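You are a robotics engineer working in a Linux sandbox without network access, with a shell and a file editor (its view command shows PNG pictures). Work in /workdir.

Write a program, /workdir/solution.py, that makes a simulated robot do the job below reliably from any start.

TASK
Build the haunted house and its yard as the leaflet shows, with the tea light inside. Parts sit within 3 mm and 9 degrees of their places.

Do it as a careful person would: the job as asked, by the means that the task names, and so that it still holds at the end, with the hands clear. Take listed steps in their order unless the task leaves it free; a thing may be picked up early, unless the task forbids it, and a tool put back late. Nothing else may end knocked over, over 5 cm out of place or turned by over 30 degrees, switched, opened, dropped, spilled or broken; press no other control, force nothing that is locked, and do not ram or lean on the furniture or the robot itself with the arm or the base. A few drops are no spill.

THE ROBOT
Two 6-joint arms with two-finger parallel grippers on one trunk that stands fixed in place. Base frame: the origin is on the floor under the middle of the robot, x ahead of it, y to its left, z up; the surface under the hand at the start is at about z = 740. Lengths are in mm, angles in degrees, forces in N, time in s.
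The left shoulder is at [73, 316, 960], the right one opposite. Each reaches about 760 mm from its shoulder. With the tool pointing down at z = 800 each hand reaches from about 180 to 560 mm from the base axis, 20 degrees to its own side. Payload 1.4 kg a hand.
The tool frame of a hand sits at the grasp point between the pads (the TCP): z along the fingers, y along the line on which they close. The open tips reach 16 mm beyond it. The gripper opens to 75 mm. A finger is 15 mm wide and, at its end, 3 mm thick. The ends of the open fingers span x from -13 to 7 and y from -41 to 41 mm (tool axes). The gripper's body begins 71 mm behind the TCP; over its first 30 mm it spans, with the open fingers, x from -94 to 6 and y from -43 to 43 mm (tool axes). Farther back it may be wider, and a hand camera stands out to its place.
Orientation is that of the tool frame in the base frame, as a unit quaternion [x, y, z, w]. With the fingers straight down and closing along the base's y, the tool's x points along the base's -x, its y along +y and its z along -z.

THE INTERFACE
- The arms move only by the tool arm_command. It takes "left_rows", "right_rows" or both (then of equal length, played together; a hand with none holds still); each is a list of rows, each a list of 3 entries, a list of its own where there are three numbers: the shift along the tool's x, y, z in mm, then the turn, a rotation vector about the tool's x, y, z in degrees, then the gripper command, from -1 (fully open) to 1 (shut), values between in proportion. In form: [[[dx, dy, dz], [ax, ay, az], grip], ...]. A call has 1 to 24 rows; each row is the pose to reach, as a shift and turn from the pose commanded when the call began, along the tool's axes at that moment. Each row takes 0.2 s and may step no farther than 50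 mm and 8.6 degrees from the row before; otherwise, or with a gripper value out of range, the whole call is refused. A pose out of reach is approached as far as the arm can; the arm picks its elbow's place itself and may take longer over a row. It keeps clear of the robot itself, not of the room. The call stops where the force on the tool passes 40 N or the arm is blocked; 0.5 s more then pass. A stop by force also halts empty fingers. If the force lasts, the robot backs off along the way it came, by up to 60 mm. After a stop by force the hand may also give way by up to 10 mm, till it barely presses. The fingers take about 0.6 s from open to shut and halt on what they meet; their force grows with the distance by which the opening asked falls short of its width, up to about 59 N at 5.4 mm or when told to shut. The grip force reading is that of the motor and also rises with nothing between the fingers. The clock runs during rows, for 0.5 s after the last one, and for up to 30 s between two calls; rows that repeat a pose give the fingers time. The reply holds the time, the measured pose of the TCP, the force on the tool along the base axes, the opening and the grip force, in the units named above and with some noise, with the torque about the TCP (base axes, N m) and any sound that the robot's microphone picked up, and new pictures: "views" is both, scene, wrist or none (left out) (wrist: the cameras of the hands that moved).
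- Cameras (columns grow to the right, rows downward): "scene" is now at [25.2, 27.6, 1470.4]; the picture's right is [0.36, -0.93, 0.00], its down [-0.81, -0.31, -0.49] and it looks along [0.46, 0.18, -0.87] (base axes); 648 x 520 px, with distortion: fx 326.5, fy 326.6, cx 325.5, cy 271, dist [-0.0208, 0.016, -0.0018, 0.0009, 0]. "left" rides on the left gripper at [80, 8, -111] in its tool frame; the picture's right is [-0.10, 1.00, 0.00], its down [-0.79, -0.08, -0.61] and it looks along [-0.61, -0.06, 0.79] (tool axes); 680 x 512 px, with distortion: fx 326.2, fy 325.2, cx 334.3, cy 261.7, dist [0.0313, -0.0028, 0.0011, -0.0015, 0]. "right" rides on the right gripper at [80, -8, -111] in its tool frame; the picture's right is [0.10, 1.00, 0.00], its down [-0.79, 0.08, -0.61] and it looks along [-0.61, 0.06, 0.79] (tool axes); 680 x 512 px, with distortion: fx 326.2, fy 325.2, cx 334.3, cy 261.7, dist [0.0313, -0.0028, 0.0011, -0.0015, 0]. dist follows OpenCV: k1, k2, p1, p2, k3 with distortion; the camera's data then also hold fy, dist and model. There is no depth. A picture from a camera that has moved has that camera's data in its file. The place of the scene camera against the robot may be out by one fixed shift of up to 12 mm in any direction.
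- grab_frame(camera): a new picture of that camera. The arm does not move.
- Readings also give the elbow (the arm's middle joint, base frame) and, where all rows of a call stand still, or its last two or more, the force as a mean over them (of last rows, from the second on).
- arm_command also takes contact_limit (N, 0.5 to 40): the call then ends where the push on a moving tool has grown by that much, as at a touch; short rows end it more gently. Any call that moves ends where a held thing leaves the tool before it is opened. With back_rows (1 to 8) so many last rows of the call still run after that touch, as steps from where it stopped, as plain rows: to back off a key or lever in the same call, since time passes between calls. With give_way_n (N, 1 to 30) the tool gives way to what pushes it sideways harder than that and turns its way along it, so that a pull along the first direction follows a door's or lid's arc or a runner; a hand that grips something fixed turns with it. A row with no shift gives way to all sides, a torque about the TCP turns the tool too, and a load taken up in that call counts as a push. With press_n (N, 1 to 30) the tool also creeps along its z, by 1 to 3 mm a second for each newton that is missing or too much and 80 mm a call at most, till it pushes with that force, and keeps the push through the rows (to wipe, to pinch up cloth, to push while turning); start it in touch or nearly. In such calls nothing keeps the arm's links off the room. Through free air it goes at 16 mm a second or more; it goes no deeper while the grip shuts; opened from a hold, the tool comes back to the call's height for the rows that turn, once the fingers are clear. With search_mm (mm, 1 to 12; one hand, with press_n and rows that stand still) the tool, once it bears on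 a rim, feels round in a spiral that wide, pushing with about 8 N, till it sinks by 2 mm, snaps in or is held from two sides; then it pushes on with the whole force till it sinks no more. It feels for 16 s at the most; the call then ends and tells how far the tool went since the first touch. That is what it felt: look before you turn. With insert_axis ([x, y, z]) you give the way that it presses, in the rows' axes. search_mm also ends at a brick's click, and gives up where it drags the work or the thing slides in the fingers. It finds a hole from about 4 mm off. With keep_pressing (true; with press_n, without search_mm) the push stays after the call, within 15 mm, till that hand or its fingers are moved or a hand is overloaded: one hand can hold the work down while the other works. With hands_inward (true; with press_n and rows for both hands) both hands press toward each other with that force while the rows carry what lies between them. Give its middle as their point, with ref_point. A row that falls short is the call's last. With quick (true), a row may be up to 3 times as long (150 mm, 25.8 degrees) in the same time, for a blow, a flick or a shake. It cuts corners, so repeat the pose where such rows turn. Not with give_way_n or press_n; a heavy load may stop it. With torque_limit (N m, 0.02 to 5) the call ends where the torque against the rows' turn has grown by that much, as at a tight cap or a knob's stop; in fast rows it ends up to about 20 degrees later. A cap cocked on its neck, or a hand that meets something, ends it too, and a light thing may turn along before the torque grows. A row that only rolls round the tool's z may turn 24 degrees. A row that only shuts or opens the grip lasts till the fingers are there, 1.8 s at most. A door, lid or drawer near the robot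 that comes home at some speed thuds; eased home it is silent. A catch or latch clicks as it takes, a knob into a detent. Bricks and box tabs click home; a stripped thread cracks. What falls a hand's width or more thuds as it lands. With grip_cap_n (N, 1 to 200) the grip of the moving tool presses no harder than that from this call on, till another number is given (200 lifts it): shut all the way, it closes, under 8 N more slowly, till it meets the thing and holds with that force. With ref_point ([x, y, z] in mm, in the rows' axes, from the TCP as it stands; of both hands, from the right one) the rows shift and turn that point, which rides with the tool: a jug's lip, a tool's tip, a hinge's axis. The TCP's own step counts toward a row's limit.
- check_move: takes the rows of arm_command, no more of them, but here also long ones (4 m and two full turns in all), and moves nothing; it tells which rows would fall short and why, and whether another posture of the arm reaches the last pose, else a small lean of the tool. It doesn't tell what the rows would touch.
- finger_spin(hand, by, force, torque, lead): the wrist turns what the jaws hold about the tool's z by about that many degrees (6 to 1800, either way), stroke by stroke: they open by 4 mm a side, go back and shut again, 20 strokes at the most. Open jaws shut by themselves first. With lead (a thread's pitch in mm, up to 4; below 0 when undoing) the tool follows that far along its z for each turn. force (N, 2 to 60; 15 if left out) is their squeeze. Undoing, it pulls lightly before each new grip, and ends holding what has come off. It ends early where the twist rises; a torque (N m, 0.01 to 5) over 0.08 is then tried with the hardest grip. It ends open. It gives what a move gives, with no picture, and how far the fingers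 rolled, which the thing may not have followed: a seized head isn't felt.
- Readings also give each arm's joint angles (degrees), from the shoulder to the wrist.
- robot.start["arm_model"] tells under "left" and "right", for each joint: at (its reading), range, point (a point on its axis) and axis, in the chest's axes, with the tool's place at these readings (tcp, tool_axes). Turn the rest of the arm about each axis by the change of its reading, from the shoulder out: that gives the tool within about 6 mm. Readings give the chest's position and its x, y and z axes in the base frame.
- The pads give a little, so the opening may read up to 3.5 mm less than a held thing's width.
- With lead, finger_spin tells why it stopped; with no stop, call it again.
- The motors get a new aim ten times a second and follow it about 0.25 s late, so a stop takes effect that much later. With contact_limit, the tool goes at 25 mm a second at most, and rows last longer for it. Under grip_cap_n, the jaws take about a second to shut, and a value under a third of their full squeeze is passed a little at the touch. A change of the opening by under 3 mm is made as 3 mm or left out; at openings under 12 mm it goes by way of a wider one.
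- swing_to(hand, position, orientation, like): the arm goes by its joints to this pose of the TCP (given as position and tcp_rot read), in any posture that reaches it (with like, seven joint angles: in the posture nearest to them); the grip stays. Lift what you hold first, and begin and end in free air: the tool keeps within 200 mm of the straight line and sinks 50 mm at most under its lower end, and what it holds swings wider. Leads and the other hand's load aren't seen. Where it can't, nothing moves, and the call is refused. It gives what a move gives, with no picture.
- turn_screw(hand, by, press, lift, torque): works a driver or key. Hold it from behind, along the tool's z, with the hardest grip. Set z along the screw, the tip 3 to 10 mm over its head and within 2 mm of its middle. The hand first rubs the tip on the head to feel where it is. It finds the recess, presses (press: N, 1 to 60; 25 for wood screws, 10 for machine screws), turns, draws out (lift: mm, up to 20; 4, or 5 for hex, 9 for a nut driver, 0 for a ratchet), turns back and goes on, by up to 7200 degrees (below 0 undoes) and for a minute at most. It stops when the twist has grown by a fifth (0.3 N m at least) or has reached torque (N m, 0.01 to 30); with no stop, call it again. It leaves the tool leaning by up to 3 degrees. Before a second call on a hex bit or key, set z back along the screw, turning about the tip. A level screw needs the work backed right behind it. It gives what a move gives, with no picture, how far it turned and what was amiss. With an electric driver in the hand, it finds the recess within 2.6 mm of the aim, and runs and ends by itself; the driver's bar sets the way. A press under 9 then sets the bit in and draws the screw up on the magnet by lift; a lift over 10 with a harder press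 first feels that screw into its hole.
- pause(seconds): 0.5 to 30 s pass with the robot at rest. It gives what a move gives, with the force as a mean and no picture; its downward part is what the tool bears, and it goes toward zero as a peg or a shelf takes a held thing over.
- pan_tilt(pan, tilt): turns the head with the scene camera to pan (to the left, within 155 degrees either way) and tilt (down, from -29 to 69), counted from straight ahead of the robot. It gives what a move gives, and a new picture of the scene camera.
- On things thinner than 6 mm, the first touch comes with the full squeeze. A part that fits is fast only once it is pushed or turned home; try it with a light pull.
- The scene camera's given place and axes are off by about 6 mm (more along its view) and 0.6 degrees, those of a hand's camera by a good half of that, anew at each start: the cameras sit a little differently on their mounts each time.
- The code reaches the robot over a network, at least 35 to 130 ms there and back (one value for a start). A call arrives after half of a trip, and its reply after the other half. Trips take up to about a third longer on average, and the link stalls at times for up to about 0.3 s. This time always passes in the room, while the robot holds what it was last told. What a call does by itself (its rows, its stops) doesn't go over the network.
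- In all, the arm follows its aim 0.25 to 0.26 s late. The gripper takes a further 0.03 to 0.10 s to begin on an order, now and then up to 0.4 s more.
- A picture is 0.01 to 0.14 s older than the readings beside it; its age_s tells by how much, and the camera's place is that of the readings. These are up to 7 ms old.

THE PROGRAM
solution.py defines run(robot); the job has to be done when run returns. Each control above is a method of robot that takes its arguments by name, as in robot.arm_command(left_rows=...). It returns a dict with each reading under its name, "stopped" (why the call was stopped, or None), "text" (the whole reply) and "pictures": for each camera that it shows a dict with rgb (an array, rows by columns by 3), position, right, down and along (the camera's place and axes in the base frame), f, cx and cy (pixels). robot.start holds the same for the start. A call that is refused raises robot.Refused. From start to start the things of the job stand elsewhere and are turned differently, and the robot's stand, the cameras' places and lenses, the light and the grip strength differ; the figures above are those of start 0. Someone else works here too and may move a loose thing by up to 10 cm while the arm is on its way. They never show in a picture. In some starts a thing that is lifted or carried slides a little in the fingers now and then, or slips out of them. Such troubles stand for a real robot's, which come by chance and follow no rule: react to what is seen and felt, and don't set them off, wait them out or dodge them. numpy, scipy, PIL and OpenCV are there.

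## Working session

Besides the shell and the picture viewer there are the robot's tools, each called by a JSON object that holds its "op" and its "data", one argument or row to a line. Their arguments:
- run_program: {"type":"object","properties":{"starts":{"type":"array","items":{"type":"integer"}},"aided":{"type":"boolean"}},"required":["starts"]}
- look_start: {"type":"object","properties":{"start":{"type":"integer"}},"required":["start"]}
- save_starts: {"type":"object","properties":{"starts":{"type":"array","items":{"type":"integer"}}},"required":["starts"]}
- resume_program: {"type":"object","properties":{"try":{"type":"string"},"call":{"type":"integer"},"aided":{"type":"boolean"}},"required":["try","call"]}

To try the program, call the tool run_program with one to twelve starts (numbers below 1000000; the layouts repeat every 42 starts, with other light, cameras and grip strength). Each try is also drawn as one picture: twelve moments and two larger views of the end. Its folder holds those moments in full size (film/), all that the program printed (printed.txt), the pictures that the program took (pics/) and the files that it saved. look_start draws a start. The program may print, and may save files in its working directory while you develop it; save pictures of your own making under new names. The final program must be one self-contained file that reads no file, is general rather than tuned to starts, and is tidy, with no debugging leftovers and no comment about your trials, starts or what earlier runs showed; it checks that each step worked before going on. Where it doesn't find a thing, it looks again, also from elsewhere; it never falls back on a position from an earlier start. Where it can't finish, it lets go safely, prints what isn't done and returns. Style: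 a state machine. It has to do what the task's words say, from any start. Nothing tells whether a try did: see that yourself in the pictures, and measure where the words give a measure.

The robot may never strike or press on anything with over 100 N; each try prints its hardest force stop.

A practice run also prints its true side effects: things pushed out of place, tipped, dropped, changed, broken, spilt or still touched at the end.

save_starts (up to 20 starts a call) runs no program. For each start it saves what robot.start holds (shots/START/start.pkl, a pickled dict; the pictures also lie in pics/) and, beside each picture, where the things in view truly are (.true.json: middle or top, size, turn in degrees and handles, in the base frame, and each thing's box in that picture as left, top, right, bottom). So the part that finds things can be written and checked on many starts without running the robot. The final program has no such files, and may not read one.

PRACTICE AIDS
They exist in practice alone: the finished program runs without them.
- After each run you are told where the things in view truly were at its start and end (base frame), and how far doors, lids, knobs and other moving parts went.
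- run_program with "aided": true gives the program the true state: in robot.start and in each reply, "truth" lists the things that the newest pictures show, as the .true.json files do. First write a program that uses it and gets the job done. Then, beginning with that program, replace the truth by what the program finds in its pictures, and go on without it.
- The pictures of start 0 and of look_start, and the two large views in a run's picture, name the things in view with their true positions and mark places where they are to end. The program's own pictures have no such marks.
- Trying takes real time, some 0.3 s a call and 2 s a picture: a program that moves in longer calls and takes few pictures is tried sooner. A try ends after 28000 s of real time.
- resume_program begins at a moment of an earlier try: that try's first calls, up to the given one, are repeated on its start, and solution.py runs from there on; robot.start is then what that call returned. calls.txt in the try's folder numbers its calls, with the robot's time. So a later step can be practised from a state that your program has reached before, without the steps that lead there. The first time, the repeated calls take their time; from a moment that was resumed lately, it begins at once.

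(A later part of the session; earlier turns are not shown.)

```bash
cd /workdir/dev; cat src/45_eyes.py src/65_finding.py
```

```text
class Eyes:
    def __init__(self, robot, belief, rng):
        self.robot, self.belief, self.rng = robot, belief, rng
        self.lenses = {camera: Lens(data) for camera, data in robot.start["pictures"].items()}

    def take(self, camera):
        return Picture(camera, self.robot.grab_frame(camera=camera)["pictures"][camera])

    def match(self, picture, edges, relation, least_share, floor=None):
        """Fit edges to a picture; None if they are not in view."""
        T, H, prior = self.belief.predict(relation)
        if len(edges) < 12 or edges.in_picture(picture, T)[2].sum() < 8:
            return None
        fit = fine_fit(picture, edges, T, prior, coarse_fit(picture, edges, T, prior, self.rng))
        fit.found, fit.lesson = fit.share > least_share and fit.surprise < 60, (relation, H, prior)
        if floor is not None:
            gained = inv(fit.covariance) - inv(prior)
            fit.covariance = inv(inv(prior) + gained @ inv(np.eye(6) + np.diag(np.square(floor)) @ gained))
        return fit

    def accept(self, fit):
        if fit:
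            self.belief.learn(*fit.lesson, fit.pose, fit.covariance)
        return fit

    def fingers(self, picture):
        hand = picture.camera
        return self.accept(self.match(picture, finger_edges(self.belief.arms[hand].opening),
                                      lambda x: inv(self.belief.mount(hand, x)), 0.5))

    def thing(self, picture, name, without=None, least_share=0.5):
        """Fit a thing, with the pieces that stand in it, where it is believed to be."""
        belief, room = self.belief, Room(self.belief)
        view = belief.camera(picture)
        names = [name] + [child for child in belief.children(name) if child != without]
        edges = Edges.join([room.edges_seen(part, view, picture.camera, picture).moved(
            inv(room.poses[name]) @ room.poses[part]) for part in names])
        return self.match(picture, edges, lambda x: inv(belief.camera(picture, x)) @ belief.pose(name, x),
                          least_share, [0.4] * 3 + [0.15] * 3 if len(names) > 1 else None)

    def find(self, picture, name, moves=None, frame=np.eye(4), without=None):
        """Learn where a thing is. If it fits poorly, it is also sought as far round as it may have moved."""
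        fit = self.thing(picture, name, without)
        if fit is not None and moves is not None and (fit.share < 0.75 or fit.surprise > 25):
            before = self.belief.P.copy()
            self.belief.loosen(name, moves, frame)
            wider = self.thing(picture, name, without)
            sure = wider and (name in BOARDS or wider.share > 0.68 and wider.amount > 25)
            if sure and wider.share > fit.share + (0.1 if fit.surprise < 25 else -0.03):
                return self.accept(wider)
            self.belief.P = before
        return self.accept(fit)

    def likely_poses(self, picture, name, area, level, yaws, count, apart):
        """The upright poses within an area that fit a picture best, judged coarsely."""
        belief = self.belief
        view, middle = belief.camera(picture), np.mean(area, 0)
        parts = [(name, np.eye(4))] + [(child, belief.local(child)) for child in belief.children(name)]
        blur = 8 if kind_of(name) in ("base", "rack") else 4
        step = 0.65 * blur * norm(view[:3, 3] - (*middle, level)) / picture.focal[0]
        spots = np.array([shift(x, y, level) for x in np.arange(area[0][0], area[1][0], step)
                          for y in np.arange(area[0][1], area[1][1], step)])
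        poses, scores = [], []
        for yaw in yaws:
            eye = inv(flat(*middle, level, yaw)) @ view
            edges = Edges.join([facing_edges(SHAPES[kind_of(part)], (inv(local) @ eye)[:3, 3]).moved(local)
                                for part, local in parts])
            poses.append(spots @ turn(2, yaw))
            scores.append(edge_scores(picture, edges, inv(view) @ poses[-1], blur, 20 * blur))
        poses, scores, best = np.concatenate(poses), np.concatenate(scores), []
        for _ in range(count):
            best.append(poses[scores.argmax()])
            scores[norm(poses[:, :2, 3] - best[-1][:2, 3]) < apart] = -9
        return best

    def choose(self, picture, name, poses, spread, least_share=0.5):
        """Put a thing at the one of several poses where it fits the picture best; gives that fit."""
        belief, rated = self.belief, []
        before = belief.things[name].parent, belief.local(name), spread
        for pose in poses:
            belief.put(name, None, pose, spread)
            fit = self.thing(picture, name, least_share=least_share)
            if fit:
                rated.append((fit.share * min(fit.amount, 30), fit, pose))
        if not rated:
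            belief.put(name, *before)
            return None
        _, fit, pose = max(rated, key=lambda entry: entry[0])
        belief.put(name, None, pose, np.multiply(spread, (10, 10, 1, 1, 1, 5)))
        fit.lesson = (fit.lesson[0], *belief.predict(fit.lesson[0])[1:])
        return self.accept(fit)

    def viewpoints(self, hand, target, distances, count=5000, elevations=(12, 90)):
        """Reachable tool poses from which the hand's camera has a point in its clear field."""
        rng, mount = self.rng, camera_mount(hand)
        rise = np.degrees(np.arcsin(rng.uniform(*np.sin(np.radians(elevations)), count)))
        views = (shift(*target) @ turn(2, rng.uniform(0, 360, count)) @ turn(0, 90 + rise)
                 @ twist(np.outer(-rng.uniform(*distances, count), np.eye(6)[2]))
                 @ turn(2, rng.uniform(0, 360, count)) @ turn(0, -rng.uniform(8, 20, count)))
        tools = views @ inv(mount)
        postures = self.belief.postures(hand, tools)
        good = slack(postures) > 7
        return tools[good], views[good], postures[good]

    def best_views(self, hand, target, names, distances, elevations=(12, 90), facing=None, alone=False):
        """Free tool poses that show the named things, the most telling first."""
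        room = Room(self.belief)
        tools, views, postures = self.viewpoints(hand, target, distances, elevations=elevations)
        effort = norm((postures - room.postures[hand]) * (1, 1, 1, 0.5, 0.5, 0.3)) / 100
        aslant = 0 if facing is None else 1 - abs(unit(views[:, :3, 3] - target) @ facing)
        order = np.argsort(0.5 * effort + 2 * aslant + self.rng.uniform(0, 1, len(tools)))
        free = []
        for batch in np.array_split(order[:600], 12):
            if len(free) < 24 and len(batch):
                free += list(batch[room.clearance(hand, tools[batch], alone=alone, rough=True) > 20])
        rated = []
        for i in free[:24]:
            room.suppose(hand, tools[i])
            gain = sum(self.gain(room, name, views[i], hand) for name in names)
            rated.append((gain - effort[i], i))
        return [tools[i] for _, i in sorted(rated, reverse=True)]

    def gain(self, room, name, view, camera):
        """How much a picture would tell about where a thing is."""
        lens, T = self.lenses[camera], inv(view) @ room.poses[name]
        edges = room.edges_seen(name, view, camera, lens)
        if len(edges) < 12:
            return -5.0
        _, normals, weights = edges.in_picture(lens, T)
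        J = np.einsum("ni,nia->na", normals, pixel_jacobian(lens, edges, T))
        J *= np.maximum(self.belief.spread(name), [0.3] * 3 + [0.1] * 3)
        return np.linalg.slogdet(np.eye(6) + (J.T * weights) @ J / (0.35 + weights.sum() / 300))[1] / 2
# --------------------------------------------------------------------------
# Finding the things
# --------------------------------------------------------------------------

TABLE = np.array([(200, -560), (700, 600)])
NOWHERE = shift(z=-500)
IN_SLOT = [0.5, 0.2, 0.2, 0.5, 0.2, 0.2]
LOOSE_IN_PLACE = np.array([1.5, 1.5, 2.5, 3, 2.5, 2])
BOARD_MOVES, LOOSE_MOVES = [8, 8, 0, 0, 0, 4], [6, 6, 2, 3, 3, 7]


@dataclass
class Search:
    """How a thing is sought in a picture from afar."""
    side: tuple  # the range of y where it is sought first
    yaws: range
    candidates: int
    spread: list
    alike: tuple = (np.eye(4),)  # poses in which it looks much the same


RACK_YAWS, ROOF_ALIKE = range(-114, -65, 6), (np.eye(4), flat(9, 0, 0, 180))
SEARCHES = {
    "base": Search((-200, 300), range(0, 360, 8), 2, [8, 8, 0.1, 0.05, 0.05, 4], tuple(turn(2, [0, 90, 180, 270]))),
    "left rack": Search((100, 560), RACK_YAWS, 3, [8, 8, 0.1, 0.05, 0.05, 4]),
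    "right rack": Search((-480, 0), RACK_YAWS, 3, [8, 8, 0.1, 0.05, 0.05, 4]),
    "left roof board": Search((-480, 100), range(0, 180, 12), 4, [5, 5, 3, 4, 4, 7], ROOF_ALIKE),
    "right roof board": Search((-480, 100), range(0, 180, 12), 4, [5, 5, 3, 4, 4, 7], ROOF_ALIKE),
    "tea light": Search((-520, 100), range(1), 6, [4, 4, 5, 6, 6, 0]),
}


class Missing(Trouble):
    """A thing is not where it was."""

    def __init__(self, name):
        super().__init__(f"the {name} is not where it was")
        self.name = name


def tilt_of(pose):
    return math.degrees(math.acos(min(1.0, pose[2, 2])))


class Finder:
    def __init__(self, robot, belief, arms, eyes):
        self.robot, self.belief, self.arms, self.eyes = robot, belief, arms, eyes
        for name in SEARCHES:
            belief.put(name, None, NOWHERE, [0] * 6)
        for name, spot in STOCK.items():
            belief.put(name, spot.board, spot.place, IN_SLOT)
        belief.keep_out = [(np.eye(4), np.array([(200, -900, 0), (1200, 900, 885.0)]))]
        self.behind, self.front = None, None

    def search(self, picture, name, widely):
        """Seek a thing in one picture: near where it last was, or else on its side of the table."""
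        search, last = SEARCHES[name], self.belief.pose(name)
        area, yaws = np.c_[TABLE[:, 0], search.side], search.yaws
        if widely:
            area, yaws = TABLE, range(0, 360, yaws.step) if len(yaws) > 1 else yaws
        elif last[2, 3] > 0:
            area = last[:2, 3] + [[-130], [130]]
            yaws = heading(last) + np.arange(-42, 43, 6) if name in RACKS else yaws
        poses = self.eyes.likely_poses(picture, name, area, TOP - 4 * (name == "tea light"), yaws, search.candidates, 40)
        others = np.array([self.belief.pose(other)[:3, 3] for other in LOOSE if other != name])
        poses = [pose @ alike for pose in poses for alike in search.alike
                 if name in BOARDS or norm(others - pose[:3, 3]).min() > 45]
        return self.eyes.choose(picture, name, poses, search.spread)

    def overviews(self):
        """Pictures of the whole table: from the head with the arms out of its way, then from elsewhere."""
        for hand in SIDE:
            self.arms.park(hand)
        yield self.eyes.take("scene")
        for pan in (0, -25, 25):
            yield Picture("scene", self.robot.pan_tilt(pan=pan, tilt=58)["pictures"]["scene"])
        for hand in SIDE:
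            self.arms.park(hand, np.array([15, 0, 75, 90, 90, 0.0]))
            yield self.eyes.take(hand)
            self.arms.park(hand)

    def survey(self, names):
        """Find things from afar; gives those that were not found."""
        for attempt, picture in enumerate(self.overviews()):
            for name in (name for name in BOARDS if name not in names):
                self.eyes.find(picture, name, BOARD_MOVES)
            names = [name for name in names if not self.search(picture, name, attempt > 0)]
            if not names:
                break
        if not set(names) & set(BOARDS):
            self.fence_in()
        return names

    def fence_in(self):
        """Keep the arms high wherever other things may stand: behind the boards and beside the kit."""
        corners = {name: footprint(name, self.belief.pose(name)) for name in SEARCHES if self.belief.pose(name)[2, 3] > 0}
        if self.behind is None:
            x = np.mean([self.belief.pose(rack)[0, 3] for rack in RACKS])
            self.front = min(corners[rack][:, 0].min() for rack in RACKS)
            foot = max(x + 185, corners["base"][:, 0].max() + 35)
            self.behind = [(self.belief.pose("left rack"), np.array([(-200, 170, -50), (170, 500, 115.0)])),
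                           (shift(foot, 0, TABLE_Z) @ turn(1, 25), np.array([(0, -1200, 0), (600, 1200, 330.0)]))]
        across = np.concatenate(list(corners.values()))[:, 1]
        self.belief.keep_out = self.behind + [(np.eye(4), np.array([(200, low, 0), (1200, high, 860.0)])) for low, high in (
            (across.max() + 120, 1200), (-1200, across.min() - 120))]

    def view(self, hand, views):
        """Take a picture from the first of some tool poses that the hand can get to."""
        for tool in views[:5]:
            try:
                self.arms.go(hand, tool)
                return self.eyes.take(hand)
            except NoRoute:
                continue
        return None

    def boards_in(self, picture, without=None):
        return {name: self.eyes.find(picture, name, BOARD_MOVES, without=without) for name in BOARDS}

    def calibrate(self, hand, wanted=4):
        """Learn an arm's errors from pictures of its fingers and of the base in unlike postures."""
        used, good = [self.belief.arms[hand].joints], 0
        for _ in range(wanted + 3):
            tools, _, postures = self.eyes.viewpoints(hand, self.belief.pose("base")[:3, 3], (250, 340), elevations=(42, 90))
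            unlike = np.min([norm((postures - q) * (0.5, 1, 1, 1, 1, 0.5)) for q in used], 0)
            tools = tools[np.argsort(abs(unlike - 60) + norm(postures - used[-1]) / 8)[:100]]
            picture = self.view(hand, tools[Room(self.belief).clearance(hand, tools, alone=True, rough=True) > 27])
            if picture is None:
                continue
            used.append(self.belief.arms[hand].joints)
            if good < 2:
                self.eyes.fingers(picture)
            good += bool(self.boards_in(picture)["base"])
            if good == wanted:
                return
        raise Missing("base")

    def close_views(self, name, count, distances=(170, 250), elevations=(45, 90)):
        """Pictures of a thing from nearby, by the nearer hand first."""
        middle = apply(self.belief.pose(name), SKINS[kind_of(name)]).mean(0)
        for hand in sorted(SIDE, key=lambda hand: -SIDE[hand] * middle[1]):
            for _ in range(count):
                picture = self.view(hand, self.eyes.best_views(hand, middle, [name], distances, elevations, alone=True))
                if picture is not None:
                    yield picture

    def examine(self, name):
        """A close look at a loose thing, which may lie either way round, and aslant on a board's edge."""
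        search, last = SEARCHES[name], self.belief.pose(name)
        level = [flat(*last[:2, 3], TOP + 0.5, heading(last)) @ alike for alike in search.alike]
        aslant = [pose @ shift(z=10) @ turn(2, way) @ turn(0, 20) @ turn(2, -way) @ shift(z=-10)
                  for pose in level for way in range(0, 360, 60)]
        lower = [shift(z=-BOARD) @ pose for pose in level]
        for picture in self.close_views(name, 2):
            self.boards_in(picture)
            spread = np.multiply(search.spread, (1, 1, 1.5, 1.2, 1.2, 1))
            fit = self.eyes.choose(picture, name, level, spread, 0.75) or self.eyes.choose(picture, name, level + lower + aslant, spread, 0.6)
            if fit:
                pose = self.belief.pose(name)
                support = min((TABLE_Z, TOP), key=lambda z: abs(z - pose[2, 3]))
                if tilt_of(pose) < 6 and abs(pose[2, 3] - support) < 5:
                    self.belief.put(name, None, flat(*pose[:2, 3], support, heading(pose)), np.multiply(spread, 0.3))
                    self.eyes.find(picture, name)
                return
        raise Missing(name)

    def offset(self, picture, name):
        """How far a piece is seen from the place it was put in, as distance and angle; None if the picture cannot tell."""
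        belief = self.belief
        if not self.eyes.find(picture, belief.things[name].parent, BOARD_MOVES, without=name):
            return None
        before = belief.x.copy(), belief.P.copy()
        belief.loosen(name, LOOSE_IN_PLACE * (1, 1, 1, 1, 1, name != "tea light"))
        fit = self.eyes.find(picture, name)
        middle = shift(*SKINS[kind_of(name)].mean(0))
        offset = gap(belief.things[name].nominal @ middle, belief.local(name) @ middle)
        belief.x, belief.P = before
        return offset if fit else None if fit is None or fit.share > 0.35 else (math.inf, math.inf)

    def sits(self, picture, name):
        """Whether a piece is seen in the place it was put in; None if the picture cannot tell."""
        offset = self.offset(picture, name)
        return offset and bool(offset[0] < 2.9 and offset[1] < 6)

    def confirm(self, name, cameras=()):
        """Whether a piece sits where it was put, by pictures from where the hands are and, if need be, from elsewhere."""
        against = 0
        for picture in itertools.chain(map(self.eyes.take, cameras), self.close_views(name, 2, (170, 300), (20, 70))):
            sits = self.sits(picture, name)
            if sits:
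                self.eyes.find(picture, name)
                return True
            against += sits is not None
            if against > 2:
                break
        return False

    def displaced(self, names):
        """Those of the pieces on the base that are seen to be out of their places."""
        verdicts = {name: set() for name in names}
        for picture in self.close_views("base", 1, (230, 320), (30, 60)):
            for name in (name for name in names if True not in verdicts[name]):
                verdicts[name].add(self.sits(picture, name))
        return [name for name in names if verdicts[name] - {None} == {False} and not self.confirm(name)]
```

```bash
cd /workdir/dev; cat src/60_planning.py
```

```text
# --------------------------------------------------------------------------
# Planning: which hand takes a piece, how, and whether it is set down on the way
# --------------------------------------------------------------------------

BACK_OFF, HOVER = 32.0, 13.0  # from a grasp along the fingers; over a joint
TAKING_GAP, LEAVING_GAP = 17.0, 9.5  # how much wider than the piece the jaws open
STOP_COST, SLIDE_COST, NO_WAY = 5.0, 4.0, 60.0
RACK_SHIFTS = [(x, y) for x in (-39, -22, 22, 39) for y in (-15, 0, 15)] + [(-32, 28), (-32, -28)]  # it stays near its place
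LATER = 0.93  # what a step's cost counts for, against the step before it
OUTLIERS = block((-94, 6), (-46, 46), (-66,)) + block((95,), (-22, 22), (-105,)) + block((-80, -8), (-36, 36), (-170,))
LAY_BYS = [Spot(board, flat(x, y, 0, yaw), "flat", 0) for board, x, y, yaw in (
    ("base", 55, -62, 90), ("base", 0, -62, 90), ("base", -55, -62, 90), ("base", 72, -50, 0), ("base", 72, 45, 0),
    ("right rack", -70, -70, 0), ("right rack", 0, -70, 0), ("right rack", 70, -70, 0))]


class NoWay(Trouble):
    """A piece cannot be moved as the boards now lie."""


def strain(margin, least, ample):
    """Cost of a small margin: nothing if it is ample, infinite below the least."""
    return np.where(margin < least, np.inf, 4 * np.clip((ample - margin) / (ample - least), 0, 1)**2)


def jaw_gap(grasp, taking):
    return min(grasp.width + (TAKING_GAP if taking else LEAVING_GAP), FULL_OPENING)


class Station:
    """One hand with one piece at one pose: what each grasp costs there.

    Each grasp may be used in a few manners: when taking, with the plate leaning by its play in the slot;
    when leaving, hooked in from either side.
    """

    def __init__(self, room, name, hand, spot, pose, taking):
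        self.room, self.name, self.hand, self.spot, self.pose, self.taking = room, name, hand, spot, pose, taking
        self.grasps, self.board = GRASPS[kind_of(name)], room.poses.get(spot.board, np.eye(4))
        if taking:
            self.manners = (0.0, 2.5, -2.5) if spot.joint == "slot" else (0.0,)
        else:
            self.manners = (0,) if spot.joint in ("lap", "flat") else (1, -1)
        self.tightness = np.full((len(self.grasps), len(self.manners)), np.nan)

    @cached_property
    def tools(self):
        """Tool poses in the room, by grasp, manner and moment."""
        grips, mouth, tools = np.array([grasp.pose for grasp in self.grasps]), shift(z=self.spot.stroke), []
        for manner in self.manners:
            seat = self.board @ self.pose @ turn(0, manner * self.taking)
            moments = [seat @ grips, seat @ grips @ shift(z=-BACK_OFF), seat @ mouth @ shift(z=HOVER) @ grips]
            if manner and not self.taking:
                edge, draw, lean = hooking(self.spot.joint, manner)
                moments += [seat @ mouth @ leaning(edge, lean, offset) @ grips
                            for offset in ((0, 0, -2), (0, -3 * draw, HOVER))]
            tools.append(np.stack(moments, 1))
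        return np.stack(tools, 1)

    def reach_after(self, move):
        """Cost of the reach, by grasp and manner, if the board were moved so."""
        postures = self.room.belief.postures(self.hand, move @ self.tools)
        least = slack(postures).min(2)
        from_trunk = box_distance(apply(forward(self.hand, np.nan_to_num(postures)), OUTLIERS), ROBOT_BOXES[0]).min((2, 3))
        return (strain(least, 1.0 if self.taking else 2.0, 9.0) + strain(from_trunk, 9, 26)
                + np.abs(self.manners) * self.taking * 0.6)

    @cached_property
    def reach(self):
        return self.reach_after(np.eye(4))

    def costs(self, move=None):
        """Cost of each grasp in its best manner; too low for those not yet measured."""
        reach = self.reach if move is None else self.reach_after(move)
        return (reach + np.where(np.isnan(self.tightness), 0, self.tightness)).min(1)

    def measure(self, index):
        """Work out how much room a grasp leaves round the hand and the arm."""
        if np.isnan(self.tightness[index, 0]):
            tools = self.tools[index]
            least = self.room.emptied().clearance(self.hand, tools.reshape(-1, 4, 4), jaw_gap(self.grasps[index], self.taking),
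                                                  [self.name], alone=True).reshape(len(tools), -1).min(1)
            self.tightness[index] = strain(least, 0.4, 1.5) if self.spot.joint == "recess" else strain(least, 2.0, 9.0)

    def manner(self, index, failed=()):
        self.measure(index)
        return self.manners[(self.reach[index] + self.tightness[index] + 6 * np.isin(self.manners, failed)).argmin()]


@dataclass
class Hop:
    """A piece is taken at one station and left at another."""
    cost: float
    index: int  # of the grasp
    start: Station
    end: Station


def best_hop(pairs, bar=NO_WAY, tried=()):
    """The cheapest hop between pairs of stations, each pair with an extra cost; rather not a grasp already tried."""
    def totals(start, end, extra):
        habit = [grasp.cost + 2.0 * tried.count((start.hand, i)) for i, grasp in enumerate(start.grasps)]
        return start.costs() + end.costs() + extra + habit

    pairs = [pair for pair in pairs if pair[0].hand == pair[1].hand and np.isfinite(pair[0].costs()).any()]
    table = np.array([totals(*pair) for pair in pairs] or [[np.inf]])
    while table.min() < bar:
        row, index = np.unravel_index(table.argmin(), table.shape)
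        start, end, extra = pairs[row]
        end.measure(index)
        if np.isfinite(end.costs()[index]):
            start.measure(index)
        cost = totals(start, end, extra)[index]
        if cost <= table[row, index]:
            return Hop(cost, index, start, end)
        table[row, index] = cost
    return None


class Ways:
    """The ways to take a piece to its place: directly, or by setting it down once where it can be held anew."""

    def __init__(self, room, spots, name):
        self.room, self.spots, self.name, source = room, spots, name, spots[name]
        source = replace(source, place=inv(room.poses.get(source.board, np.eye(4))) @ room.poses[name])
        self.source = self.stations(source, source.place, True)
        self.goal = [station for pose in poses_at(LEAFLET[name], name) for station in self.stations(LEAFLET[name], pose, False)]

    def stations(self, spot, pose, taking):
        return [Station(self.room, self.name, hand, spot, pose, taking) for hand in SIDE]

    def to_goal(self, starts):
        """A plate keeps the face that it showed in its rack to the front, if that comes cheap."""
        return [(start, end, 0.5 * (end.pose[:3, 0] @ end.spot.place[:3, 0] < 0)) for start in starts for end in self.goal]

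    def stops(self):
        """Free spots where the piece can be set down for a while, those that both hands reach well first."""
        room, name = self.room, self.name
        taken = [spot for other, spot in self.spots.items() if other != name]
        spots = LAY_BYS if name in LOOSE else [
            spot for owner, spot in [*LEAFLET.items(), *STOCK.items()]
            if spot.joint == "slot" and spot is not LEAFLET[name] and spot not in taken and half_foot(owner) >= half_foot(name)]
        for spot in sorted(spots, key=lambda spot: norm((room.poses[spot.board] @ spot.place)[:2, 3] - (330, 0))):
            for pose in poses_at(spot, name):
                skin = apply(room.poses[spot.board] @ pose, SKINS[kind_of(name)]) + (0, 0, 4)
                if room.distances(skin, [name, spot.board]).min() > 3:
                    yield spot, pose

    def by_stop(self, tried=(), bar=NO_WAY, onward=True):
        best = None
        for spot, pose in self.stops():
            first = best_hop(itertools.product(self.source, self.stations(spot, pose, False), [STOP_COST]), bar, tried)
            rest = first and onward and best_hop(self.to_goal(self.stations(spot, pose, True)), bar - first.cost)
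            if rest or first and not onward:
                best = replace(first, cost=first.cost + (rest.cost if rest else 0))
                bar = best.cost - 1
                if bar < STOP_COST + 2.5:
                    break
        return best

    def best(self, tried=()):
        """The first hop of the best way, with the cost of the whole way; None if there is none."""
        direct = best_hop(self.to_goal(self.source), tried=tried)
        if direct and direct.cost < STOP_COST + 3 or not (self.served(self.source) and self.served(self.goal)):
            return direct
        return self.by_stop(tried, direct.cost - 1 if direct else NO_WAY) or direct

    @staticmethod
    def served(stations):
        """Whether any grasp will do at one end of the way."""
        return best_hop((station, station, 0) for station in stations) is not None

    def estimate(self, moves):
        """A quick and hopeful guess of the cost, if some boards were moved."""
        def by_hand(stations):
            costs = [station.costs(moves.get(station.spot.board)) for station in stations]
            return np.reshape(costs, (-1, len(SIDE), len(costs[0]))).min(0)

        habit = np.array([grasp.cost for grasp in self.source[0].grasps])
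        source, goal = by_hand(self.source) + habit, by_hand(self.goal)
        return min((source + goal).min(), STOP_COST + 2 + min(source.min(), NO_WAY) + min((goal + habit).min(), NO_WAY))


def footprint(name, pose):
    box = SHAPES[kind_of(name)][0].box
    return apply(pose, block(box[:, 0], box[:, 1], (0,)))[[0, 2, 3, 1], :2]


def apart(a, b):
    """The widest gap between two convex outlines along one of their sides' normals; negative if they overlap."""
    normals = unit(np.vstack([np.roll(outline, 1, 0) - outline for outline in (a, b)])) @ [[0, 1], [-1, 0]]
    a, b = a @ normals.T, b @ normals.T
    return np.maximum(a.min(0) - b.max(0), b.min(0) - a.max(0)).max()


@dataclass
class Slide:
    """A board is drawn over the table to a new pose."""
    cost: float
    board: str
    goal: np.ndarray
    handle: Hop = None


class Planner:
    def __init__(self, belief, spots):
        self.belief, self.spots, self.slid, self.homes = belief, spots, Counter(), {}

    def next_hop(self, name, tried, aside=False):
        ways = Ways(Room(self.belief), self.spots, name)
        hop = ways.by_stop(tried, onward=False) if aside else ways.best(tried)
        if hop is None:
            raise NoWay(f"no way to move the {name}")
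        return hop

    def end_for(self, hop, misfits):
        """Where a held piece goes, and in which manner.

        As planned if that is still in reach and has not failed twice; else to its place or to a stop.
        """
        ways, hand = Ways(Room(self.belief), self.spots, hop.end.name), hop.end.hand
        stops = (station for spot, pose in ways.stops() for station in ways.stations(spot, pose, False))
        for end in itertools.chain(ways.stations(hop.end.spot, hop.end.pose, False), ways.goal, stops):
            failed = [manner for spot, manner in misfits if spot is end.spot]
            if end.hand == hand and len(failed) < 2:
                end.measure(hop.index)
                if np.isfinite(end.costs()[hop.index]):
                    return end, end.manner(hop.index, failed)
        return hop.end, hop.end.manner(hop.index)

    def in_the_way(self, name):
        """A loose thing that lies where this piece is to go, or None."""
        room = Room(self.belief)
        skin = apply(room.poses["base"] @ LEAFLET[name].place, SKINS[kind_of(name)])
        for other in (other for other in LOOSE if other != name and self.spots[other] is not LEAFLET[other]):
            if room.distances(skin + (0, 0, 15), [thing for thing in room.poses if thing != other]).min() < 8:
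                return other
        return None

    def all_ways(self, room, todo):
        """The ways for the pieces still to do, each in the room as it will be at its turn."""
        spots, ways = self.spots, []
        for name in todo:
            ways.append(Ways(room, spots, name))
            room, spots = room.with_poses({name: room.poses["base"] @ LEAFLET[name].place}), spots | {name: LEAFLET[name]}
        return ways

    def passing(self, board, goal):
        """A board's outlines on its way to a pose."""
        return [footprint(board, pose) for pose in ramp(self.belief.pose(board), goal, 3)]

    def swept(self, slide):
        """The loose things that a sliding board would meet."""
        lying = [name for name in LOOSE if self.spots[name].board != slide.board and slide.board != "right rack"]
        return [name for name in lying if min(apart(outline, footprint(name, self.belief.pose(name)))
                                              for outline in self.passing(slide.board, slide.goal)) < 6]

    def slides(self, board, origin, shifts, turns, front):
        """The slides on which a board neither meets another nor leaves the table; a rack keeps the base's way free."""
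        here, slides = self.belief.pose(board), []
        others = [footprint(name, self.belief.pose(name)) for name in BOARDS if name != board]
        if board in RACKS and not self.slid["base"]:
            others += [footprint("base", shift(x) @ self.belief.pose("base")) for x in (-90, -180)]
        least = [min(6.0, apart(footprint(board, here), other)) - 0.1 for other in others]
        for (x, y), yaw in itertools.product(shifts, turns):
            slide = Slide(SLIDE_COST * (1 + 3 * self.slid[board]), board, flat(origin[0, 3] + x, origin[1, 3] + y, TOP, heading(origin) + yaw))
            if slide.goal[0, 3] > front + 50 and all(apart(outline, other) > room for outline in self.passing(board, slide.goal)
                                                     for other, room in zip(others, least)):
                overhang, (distance, angle) = max(0.0, front + 110 - slide.goal[0, 3]), gap(here, slide.goal)
                slide.cost += STOP_COST * len(self.swept(slide)) + distance / 60 + angle / 20 + overhang / 15
                slides.append(slide)
        return slides

    def handle(self, slide):
        """The best way to hold a board all along a slide: by itself or by a plate that stands in it."""
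        room, best = Room(self.belief), None
        rooms = room, room.moved(slide.board, slide.goal)
        handles = [name for name in self.belief.children(slide.board) if self.spots[name].joint == "slot"]
        if slide.board == "base" and self.spots["tea light"] is not LEAFLET["tea light"]:
            handles = ["base"]
        for name in handles:
            spot = Spot(slide.board, inv(room.poses[slide.board]) @ room.poses[name], "flat", 0)
            pairs = [(*(Station(each, name, hand, spot, spot.place, True) for each in rooms), norm(spot.place[:2, 3]) / 60)
                     for hand in SIDE]
            best = best_hop(pairs, best.cost if best else NO_WAY) or best
        return best

    def best_slide(self, slides, ways, costs, todo):
        """The slide that makes the rest of the job cheapest, its next steps above all; None if the board is best left."""
        weights = LATER ** np.arange(len(todo))
        room, best, bar, hardest = Room(self.belief), None, weights @ costs, np.argsort(-weights * costs)
        guesses = [slide.cost + sum(weights[i] * ways[i].estimate({slide.board: slide.goal @ inv(room.poses[slide.board])})
                                    for i in hardest[:7]) for slide in slides]
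        judged = []
        for slide in (slides[i] for i in np.argsort(guesses)):
            if len(judged) == (3 if bar < 0.6 * NO_WAY else 8):
                break
            if any(gap(slide.goal, goal)[0] + 1.5 * gap(slide.goal, goal)[1] < 38 for goal in judged):
                continue
            slide.handle = self.handle(slide)
            if slide.handle:
                judged.append(slide.goal)
                total, after = slide.cost, self.all_ways(room.moved(slide.board, slide.goal), todo)
                for i in hardest:
                    total += weights[i] * self.cost(after[i]) if total < bar else 0
                if total < bar:
                    best, bar = slide, total
        return best

    def cost(self, ways):
        hop = ways.best()
        return hop.cost if hop else NO_WAY * (3 - ways.served(ways.source) - ways.served(ways.goal))

    def arrangement(self, todo, front):
        """The next slide that is worth while, or None."""
        ways = self.all_ways(Room(self.belief), todo)
        costs = [self.cost(way) for way in ways]
        for rack in (rack for rack in RACKS if self.slid[rack] < 3):
            on_rack = self.belief.children(rack) + Room(self.belief).lying_on(rack)
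            if any(way.name in on_rack and cost >= NO_WAY and not way.served(way.source) for way, cost in zip(ways, costs)):
                home = self.homes.setdefault(rack, self.belief.pose(rack))
                slide = self.best_slide(self.slides(rack, home, RACK_SHIFTS, range(-14, 15, 7), front), ways, costs, todo)
                if slide:
                    return slide
        if self.slid["base"] > 3 or max(costs) < 12 + 10 * self.slid["base"]:
            return None
        shifts = itertools.product(range(60, -220, -30), range(-60, 61, 20))
        return self.best_slide(self.slides("base", self.belief.pose("base"), shifts, range(-20, 21, 10), front), ways, costs, todo)
```

```bash
cd /workdir/dev; cat src/40_vision.py; cat harness.py
```

```text
# --------------------------------------------------------------------------
# Seeing: the models' edges are fitted to the edges in a picture
# --------------------------------------------------------------------------


class Lens:
    def __init__(self, data):
        self.focal = np.array([data["f"], data.get("fy", data["f"])], float)
        self.centre = np.array([data["cx"], data["cy"]], float)
        self.dist = np.array(data.get("dist", np.zeros(5)), float)
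        self.size = np.array(data["rgb"].shape[1::-1])

    def project(self, points):
        """Pixels of points given in the camera's frame."""
        depth = np.maximum(points[..., 2], 1.0)
        x, y = np.clip(points[..., 0] / depth, -2, 2), np.clip(points[..., 1] / depth, -2, 2)
        k1, k2, p1, p2, k3 = self.dist
        r = x * x + y * y
        radial = 1 + r * (k1 + r * (k2 + r * k3))
        return self.centre + self.focal * np.stack([x * radial + 2 * p1 * x * y + p2 * (r + 2 * x * x),
                                                    y * radial + p1 * (r + 2 * y * y) + 2 * p2 * x * y], -1)

    def shows(self, pixels, border=5):
        return ((pixels > border) & (pixels < self.size - 1 - border)).all(-1)


class Picture(Lens):
    def __init__(self, camera, data):
        super().__init__(data)
        self.camera = camera
        u, _, v = np.linalg.svd(np.array([data["right"], data["down"], data["along"]], float).T)
        self.given = shift(*data["position"])
        self.given[:3, :3] = u @ v
        self.rgb = cv2.GaussianBlur(np.asarray(data["rgb"], np.float32), (0, 0), 0.7)
        self.light = (self.rgb.mean(2) + self.rgb.max(2)) / 2
        self._maps = {}

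    def sample(self, image, pixels):
        pixels = pixels.astype(np.float32)
        return cv2.remap(image, pixels[..., 0], pixels[..., 1], cv2.INTER_CUBIC, borderMode=cv2.BORDER_REPLICATE)

    def edge_maps(self, blur):
        """Nearness to an edge: eight maps by the way it brightens, eight for colour edges of either way."""
        if not self._maps:
            level = cv2.GaussianBlur(self.light, (0, 0), 2) + 40
            dx, dy = (cv2.Sobel(np.dstack([self.light, self.rgb]), -1, *d, scale=1 / 8) / level[..., None]
                      for d in ((1, 0), (0, 1)))
            maps = []
            for angle in np.radians(np.arange(0, 180, 45)):
                across = dx * math.cos(angle) + dy * math.sin(angle)
                clean = abs(across) - 0.8 * abs(dy * math.cos(angle) - dx * math.sin(angle))
                maps.append((clean[..., 0] * (across[..., 0] > 0), clean[..., 0] * (across[..., 0] < 0),
                             clean[..., 1:].max(2)))
            order = [m[k] for k in (0, 1, 2) for m in maps]
            self._maps[0] = [np.uint8(np.clip(m / 0.06 - 0.2, 0, 1) * 255) for m in order]
        if blur not in self._maps:
            disc = cv2.getStructuringElement(cv2.MORPH_ELLIPSE, (2 * (blur // 2) + 1,) * 2)
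            near = [cv2.GaussianBlur(cv2.dilate(m, disc), (0, 0), blur / 2) for m in self._maps[0]]
            near = [cv2.addWeighted(m, 0.5, cv2.blur(m, (6 * blur + 15,) * 2), -0.3, 80) for m in near]
            self._maps[blur] = np.array(near + near[8:])
        return self._maps[blur]


@dataclass
class Edges:
    """Sample points on a model's edges, in the model's frame."""
    points: np.ndarray
    tangents: np.ndarray
    bright: np.ndarray
    known: np.ndarray
    lengths: np.ndarray

    def __getitem__(self, keep):
        return Edges(*(values[keep] for values in vars(self).values()))

    def __len__(self):
        return len(self.points)

    @staticmethod
    def join(several):
        return Edges(*(np.concatenate(x) for x in zip(*(vars(e).values() for e in several))))

    def moved(self, T):
        R = T[:3, :3].T
        return Edges(apply(T, self.points), self.tangents @ R, self.bright @ R, self.known, self.lengths)

    def in_picture(self, lens, T):
        """Pixels, unit normals toward the brighter side, and weights by length in the picture."""
        pixels = lens.project(apply(T, self.points))
        along = (lens.project(apply(T, self.points + 0.1 * self.tangents)) - pixels) * 10
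        normals = unit(along @ [[0, 1], [-1, 0]])
        side = ((lens.project(apply(T, self.points + 0.1 * self.bright)) - pixels) * normals).sum(-1)
        return pixels, normals * np.where(side < 0, -1, 1)[..., None], np.minimum(norm(along) * self.lengths / 3, 1.5)


def facing_edges(shape, eye):
    """A shape's edges that the shape itself does not hide from an eye in its frame."""
    edges = Edges.join([Edges(*prism.edges(apply(inv(prism.frame), [eye])[0])).moved(prism.frame)
                        for prism in shape if prism.face != "hidden"])
    for prism in shape:
        back = inv(prism.frame)
        edges = edges[~prism.hides(apply(back, edges.points), apply(back, [eye])[0], -0.35)]
    return edges


def finger_edges(opening):
    """The outlines of the two fingertips as the hand's own camera sees them, in the tool's frame."""
    rows = []
    for side in (1, -1):
        for a, b, bright in (((6.5, 2.3, 13), (6.5, 5.6, -9), (0, 1, 0)), ((-5.4, 0, 12.8), (-30, 0, -20.4), (0, -1, 0)),
                             ((6.5, 0.5, 14.5), (6.5, 1.7, 14.5), (0, 0, 1))):
            a, b = (np.multiply(np.add(p, (0, opening / 2, 0)), (1, side, 1)) for p in (a, b))
            for part in np.linspace(0, 1, max(4, int(norm(b - a) / 2))):
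                rows.append((a + part * (b - a), unit(b - a), np.multiply(bright, (1.0, side, 1)), True, 2.0))
    return Edges(*(np.array(x) for x in zip(*rows)))


def edge_scores(picture, edges, poses, blur, most=160):
    """How well the edges lie on the picture's, for each of an array of poses (model in camera)."""
    edges = edges[np.unique(np.linspace(0, len(edges) - 1, most).astype(int))]
    maps, scores = picture.edge_maps(blur), []
    for some in np.array_split(poses, 1 + len(poses) // 500):
        alike = some if np.ptp(some[:, :3, :3], axis=0).max() > 0.4 else some[:1]
        _, normals, weights = edges.in_picture(picture, alike)
        bins = np.int32(np.round(np.arctan2(normals[..., 1], normals[..., 0]) / (math.pi / 4))) % 8 + 8 * ~edges.known
        pixels = picture.project(apply(some, edges.points))
        index = np.int32(np.clip(pixels, 0, picture.size - 1) + 0.49)
        found = (maps[bins, index[..., 1], index[..., 0]] - 80.0) / 127 * picture.shows(pixels, 1)
        scores.append((found * weights).sum(1) / weights.sum(1))
    return np.concatenate(scores)


def pixel_jacobian(picture, edges, T):
    """Pixels per unit of a twist of the model, shaped (point, 2, 6)."""
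    moved = picture.project(apply(T @ twist(np.vstack([np.zeros(6), 0.01 * np.eye(6)])), edges.points))
    return np.moveaxis(moved[1:] - moved[0], 0, -1) / 0.01


def coarse_fit(picture, edges, T, prior, rng):
    """The twist, within the prior's spread, that brings the edges near the picture's."""
    J = pixel_jacobian(picture, edges, T)
    doubt = math.sqrt(np.einsum("nia,ab,nib->n", J, prior, J).mean())
    best, spread, unlikely = np.zeros(6), 1.7 * prior, inv(prior)
    for blur in (b for b in (8, 4, 2, 2) if doubt > 0.55 * b):
        tries = rng.multivariate_normal(best, spread, int(np.clip(25 * doubt**2, 500, 5000)), method="eigh")
        tries[0] = best
        scores = edge_scores(picture, edges, T @ twist(tries), blur)
        scores -= 0.003 * np.einsum("na,ab,nb->n", tries, unlikely, tries)
        best = tries[np.argmax(scores)]
        spread = inv(unlikely + np.einsum("nia,nib->ab", J, J) / len(edges) / (0.45 * blur)**2)
        doubt = min(doubt, 2.0 * blur)
    return best


@dataclass
class Fit:
    pose: np.ndarray  # model in camera
    covariance: np.ndarray
    share: float  # of the expected edges that were found
    amount: float  # of edge that was found
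    surprise: float  # squared distance from what was expected, in standard deviations
    found: bool = False
    lesson: tuple = ()  # what the belief needs to learn from it

    def __bool__(self):
        return bool(self.found)


def edge_offsets(picture, edges, pixels, normals, reach):
    """For each sample the places of the two clearest edges along its normal, and their clearness."""
    steps = np.arange(-reach - 1, reach + 1.01, 0.5)
    probes = pixels[:, None] + steps[:, None] * normals[:, None]
    light, colour = picture.sample(picture.light, probes), picture.sample(picture.rgb, probes)
    slope = np.where(edges.known[:, None], light[:, 2:] - light[:, :-2], norm(colour[:, 2:] - colour[:, :-2]) / 1.5)
    clear = slope / (light.mean(1, keepdims=True) + 40)
    before, here, after = slope[:, :-2], slope[:, 1:-1], slope[:, 2:]
    peaks = np.where((here >= before) & (here > after), clear[:, 1:-1], 0)
    places = steps[2:-2] + 0.25 * (before - after) / np.minimum(before - 2 * here + after, -1e-6)
    order = np.argsort(-peaks, 1)[:, :2]
    peaks = np.take_along_axis(peaks, order, 1)
    peaks[:, 1] *= peaks[:, 1] > 0.35 * peaks[:, 0]
    return np.take_along_axis(places, order, 1), np.clip(peaks / 0.04 - 0.7, 0, 1) * picture.shows(pixels, 3)[:, None]


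def fine_fit(picture, edges, T, prior, start):
    """Robust least squares of the edge distances, from the twist `start` on."""
    d, unlikely = start.copy(), inv(prior)
    for reach, width in ((4, 1.5), (3, 0.8), (2.5, 0.6)):
        pixels, normals, weights = edges.in_picture(picture, T @ twist(d))
        J = np.einsum("ni,nia->na", normals, pixel_jacobian(picture, edges, T @ twist(d)))
        places, clear = edge_offsets(picture, edges, pixels, normals, reach)
        step = np.zeros(6)
        for _ in range(6):
            misses = places - (J @ step)[:, None]
            belief = clear / (1 + (misses / width)**2)**1.5
            pick = np.arange(len(edges)), belief.argmax(1)
            w = weights * belief[pick] / (0.35 + weights.sum() / 300)
            information = (J.T * w) @ J
            step = np.linalg.solve(information + unlikely, (J.T * w) @ places[pick] - unlikely @ d)
        d = untwist(twist(d) @ twist(step))
    amount = (weights * clear[pick] * (abs(misses[pick]) < 1.2)).sum()
    return Fit(T @ twist(d), inv(information + unlikely), amount / weights.sum(), amount, d @ unlikely @ d)
"""development only: counts calls, logs fits and steps, saves checkpoints"""
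import os; os.environ['OMP_NUM_THREADS']='1'; os.environ['OPENBLAS_NUM_THREADS']='1'
from load import *
import traceback, functools, resource
cv2.setNumThreads(1)
LOG=[None]; NOW=[0.0,0]
def log(*a):
    if LOG[0] is None: LOG[0]=open('log.txt','a',buffering=1)
    print(f'{NOW[0]:6.1f} #{NOW[1]}',*a,file=LOG[0])
core.print=lambda *a:(log('PRINT',*a),print(f'{NOW[0]:.0f}',*a))
def r1(v): return '['+' '.join(f'{x:.1f}' for x in v)+']'
class Counted:
    def __init__(s,robot,n=0): s._r=robot; s.n=n; s.start=robot.start; s.Refused=robot.Refused; s.last=robot.start; s.log=[]; s.seen={}; s.note(robot.start)
    def note(s,r):
        for x in r.get('truth') or []:
            key=(x['name'],*x['centre'],x.get('yaw'),x.get('tilt'))
            if key not in s.seen and NOW[0]>=0: s.seen[key]=1; log('      TRUTH',x['name'],x['centre'],'yaw',x.get('yaw'),'tilt',x.get('tilt'))
    def __getattr__(s,k):
        f=getattr(s._r,k)
        def g(*a,**kw):
            r=f(*a,**kw); s.n+=1; s.last=r; NOW[:]=r.get('t',NOW[0]),s.n; s.note(r)
            s.log.append((s.n,k,kw,{a:b for a,b in r.items() if a not in('pictures','text')}))
            for key in r:
                if 'sound' in key and r[key]: log('      SOUND',r[key])
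            return r
        return g
def save(obj,name):
    class P(pickle.Pickler):
        def persistent_id(s,o): return 'robot' if isinstance(o,Counted) else None
    P(open(name,'wb')).dump(obj)
def restore(name,robot):
    class U(pickle.Unpickler):
        def persistent_load(s,p): return robot
    return U(open(name,'rb')).load()
def wrap(cls,name):
    def deco(g):
        f=getattr(cls,name); setattr(cls,name,lambda self,*a,**k:g(f,self,*a,**k))
    return deco
@wrap(Eyes,'take')
def _(f,self,camera):
    p=f(self,camera); p.n=self.robot.n; p.state=(self.belief.x.copy(),); return p
@wrap(Eyes,'thing')
def _(f,self,picture,name,*a,**k):
    self.label=name
    try: return f(self,picture,name,*a,**k)
    finally: self.label='fingers'
@wrap(Eyes,'match')
def _(f,self,picture,edges,relation,*a,**k):
    T0=relation(self.belief.x); fit=f(self,picture,edges,relation,*a,**k); label=getattr(self,'label','fingers')
    if fit is not None:
        fit.info=(picture,edges,label,untwist(inv(T0)@fit.pose))
        log(f'        ({picture.camera[0]} {label}: sh {fit.share:.2f} am {fit.amount:.0f} su {fit.surprise:.0f} d {r1(fit.info[3])})')
    return fit
@wrap(Eyes,'accept')
def _(f,self,fit):
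    if fit is not None:
        picture,edges,label,d=fit.info; n=getattr(picture,'n',NOW[1])
        log(f'      {picture.camera[0]} {label}: {"ok" if fit else "NO"} sh {fit.share:.2f} am {fit.amount:.0f} su {fit.surprise:.0f} d {r1(d)}')
        picture.marks=getattr(picture,'marks',[])+[(picture.project(apply(fit.pose,edges.points)).astype(np.float32),bool(fit),label)]
        pickle.dump((picture.camera,picture.marks),open(f'fit_{n:04d}.pkl','wb'))
    return f(self,fit)
@wrap(Arms,'play')
def _(f,self,hand,aims,**k):
    try: return f(self,hand,aims,**k)
    finally:
        a=self.belief.arms[hand]; F=JOB[0].fitting; who=sys._getframe(2).f_code.co_name+'<'+sys._getframe(3).f_code.co_name
        extra=''
        if STATE[0] is State.FIT and F.side==hand and F.hand.holds():
            extra='state '+r1(F.state())
            if F.manner: extra+=' edge '+r1(F.leading(F.state()))
        log(f'    {hand[0]} {who} rows {len(aims)} lag {r1(self.aims[hand][:3,3]-a.reading[:3,3])} w {a.opening:.1f} F {r1(a.force)} {extra}')
@wrap(Fitting,'glance')
def _(f,self):
    s=f(self); who=sys._getframe(2).f_code.co_name
    log(f'  GLANCE {who} {self.name} aim {r1(self.aim)} read {r1(self.leading(self.state()))} seen {r1(self.leading(s))} state {r1(s)}'); return s
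@wrap(Fitting,'insert')
def _(f,self):
    t=NOW[0]; r=f(self); log(f'  INSERT {self.name} {self.side} {self.spot.joint} manner {self.manner} {"OK" if r else "FAIL"} {NOW[0]-t:.0f}s'); return r
@wrap(Hand,'draw_out')
def _(f,self,*a):
    r=f(self,*a); log(f'    drawn {self.name} {r} shortfall {self.shortfall:.1f}'); return r
@wrap(Finder,'offset')
def _(f,self,picture,name):
    o=f(self,picture,name); log('    offset',name,None if o is None else r1(o)); return o
JOB=[None]; STATE=[None]
def drive(robot,prepare=None,limit=1e9,resume=None):
    R=Counted(robot); state=State.SURVEY
    if resume: J,state,R.n=restore(resume,R); J.belief.read(robot.start)
    else: J=Job(R)
    JOB[0]=J
    if prepare: state=prepare(J) or state
    try:
        while state is not State.END:
            if state in (State.PLAN,State.ARRANGE,State.CARRY,State.INSPECT): save((J,state,R.n),f'ck_{R.n:04d}.pkl')
            if NOW[0]>limit and state in (State.PLAN,State.RECOVER,State.ARRANGE): state=State.FINISH
            STATE[0]=state; log(state.name,J.current(),f'cpu {time.process_time():.0f}'); new=J.step(state)
            if state in (State.PLAN,State.ARRANGE) and new is State.PICK:
                h=J.hop; log('  hop',h.start.name,h.start.hand,f'grasp {h.index} cost {h.cost:.1f}','to place' if h.end.spot is LEAFLET[h.start.name] else f'to stop {h.end.spot.board} {r1(h.end.spot.place[:2,3])}')
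            if state in (State.SURVEY,State.CALIBRATE,State.ARRANGE):
                for n in SEARCHES: T=J.belief.pose(n); log('  at',n,r1(T[:3,3]),f'yaw {heading(T):.1f} tilt {tilt_of(T):.1f}')
            state=new
        J.report()
    except Exception:
        log(traceback.format_exc()); print(traceback.format_exc()[-600:])
    pickle.dump(R.log,open('calls.pkl','wb'))
    log('end rss',resource.getrusage(resource.RUSAGE_SELF).ru_maxrss//1024,'cpu',time.process_time())
```

```bash
cd /workdir/dev; cat lg; cat gl.py; cat ins.py; ls /workdir/runs | tail -30
```

```text
#!/usr/bin/env python3
"""lg RUN [a b] [-f fits] [-m moves] [-t truth] [-c cands] [-g regex]"""
import sys,re,glob
A=sys.argv[1:]; g=None
if '-g' in A: i=A.index('-g'); g=A[i+1]; del A[i:i+2]
fl=''.join(a[1:] for a in A if a[0]=='-'); A=[a for a in A if a[0]!='-']
run=sorted(glob.glob(f'/workdir/runs/{A[0]}'))[-1]; a,b=(int(A[1]),int(A[2])) if len(A)>2 else (0,99999)
for l in open(run+'/log.txt'):
    m=re.match(r' *([\d.]+) #(\d+)( +)(.*)',l)
    if not m: print(l.rstrip()); continue
    t,n,ind,s=m.groups(); n=int(n)
    if not a<=n<=b: continue
    if g: 
        if not re.search(g,s): continue
    elif s.startswith('('):
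        if 'c' not in fl: continue
    elif s.startswith('TRUTH'):
        if 't' not in fl: continue
    elif re.match(r'. .*: (ok|NO) ',s):
        if 'f' not in fl and ': NO' not in s or 'fingers: ok' in s: continue
    elif re.match(r'[lr] \S+<',s):
        if 'm' not in fl: continue
        s=re.sub(r' rows (\d+)',r'x\1',s)
        if 'F' not in fl: s=re.sub(r' F \[.*?\]','',s)
        if 'l' not in fl: s=re.sub(r' lag \[.*?\]','',s)
    elif s.startswith('at '):
        if 'a' not in fl: continue
    print(f'{float(t):.0f}#{n}',s.strip()[:170])
"""gl.py 'NNN_*' [regex] : glances and inserts in short"""
import sys,re,glob
pat=sys.argv[2] if len(sys.argv)>2 else '.'
for run in sorted(glob.glob(f'/workdir/runs/{sys.argv[1]}')):
    line=''
    for l in open(run+'/log.txt'):
        m=re.search(r'#(\d+) +GLANCE (\w+) (.*) aim \[(.*?)\] read \[(.*?)\] seen \[(.*?)\]',l)
        if m: line+=f' |{m[2][0]}'+(f' a({m[4]})' if m[2]=='land' and 'aim' in sys.argv else '')+f' {m[6]}'+(f' r({m[5]})' if 'read' in sys.argv else '')
        m=re.search(r'#(\d+) +INSERT (.*) (left|right) (\w+) manner (\S+) (\w+) (\d+)s',l)
        if m:
            if re.search(pat,m[2]): print(f'{run.split("start")[-1]:>2}#{m[1]} {m[2]} {m[3][0]}{m[5]} {m[6]} {m[7]}s{line}')
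            line=''
import glob,re,sys
from collections import defaultdict
S=defaultdict(list)
for f in sorted(glob.glob('/workdir/runs/'+sys.argv[1]+'/log.txt')):
    st=f.split('start')[-1].split('/')[0]; cur=None
    for l in open(f):
        m=re.search(r'INSERT (.*) (left|right) (\w+) manner (\S+) (OK|FAIL) (\d+)s',l)
        if m:
            key=(m[1],m[3]); 
            if S[key] and S[key][-1][0]==st and S[key][-1][1][-1]=='x': S[key][-1][1]+='o' if m[5]=='OK' else 'x'
            else: S[key].append([st,'o' if m[5]=='OK' else 'x'])
for k,v in S.items():
    print(f'{k[0]:17s}{k[1]:7s}', f'first {sum(x[1]=="o" for x in v)}/{len(v)}',' '.join(f'{a}:{len(b)}{b[-1]}' for a,b in v if b!='o'))
020_start0
020_start12
020_start13
020_start15
020_start17
020_start34
020_start39
020_start6
021_start10
021_start16
021_start19
021_start20
021_start21
021_start22
021_start24
021_start7
021_start8
021_start9
022_start126
022_start129
022_start131
022_start136
022_start137
022_start139
022_start140
022_start150
022_start151
022_start153
022_start159
022_start164
```

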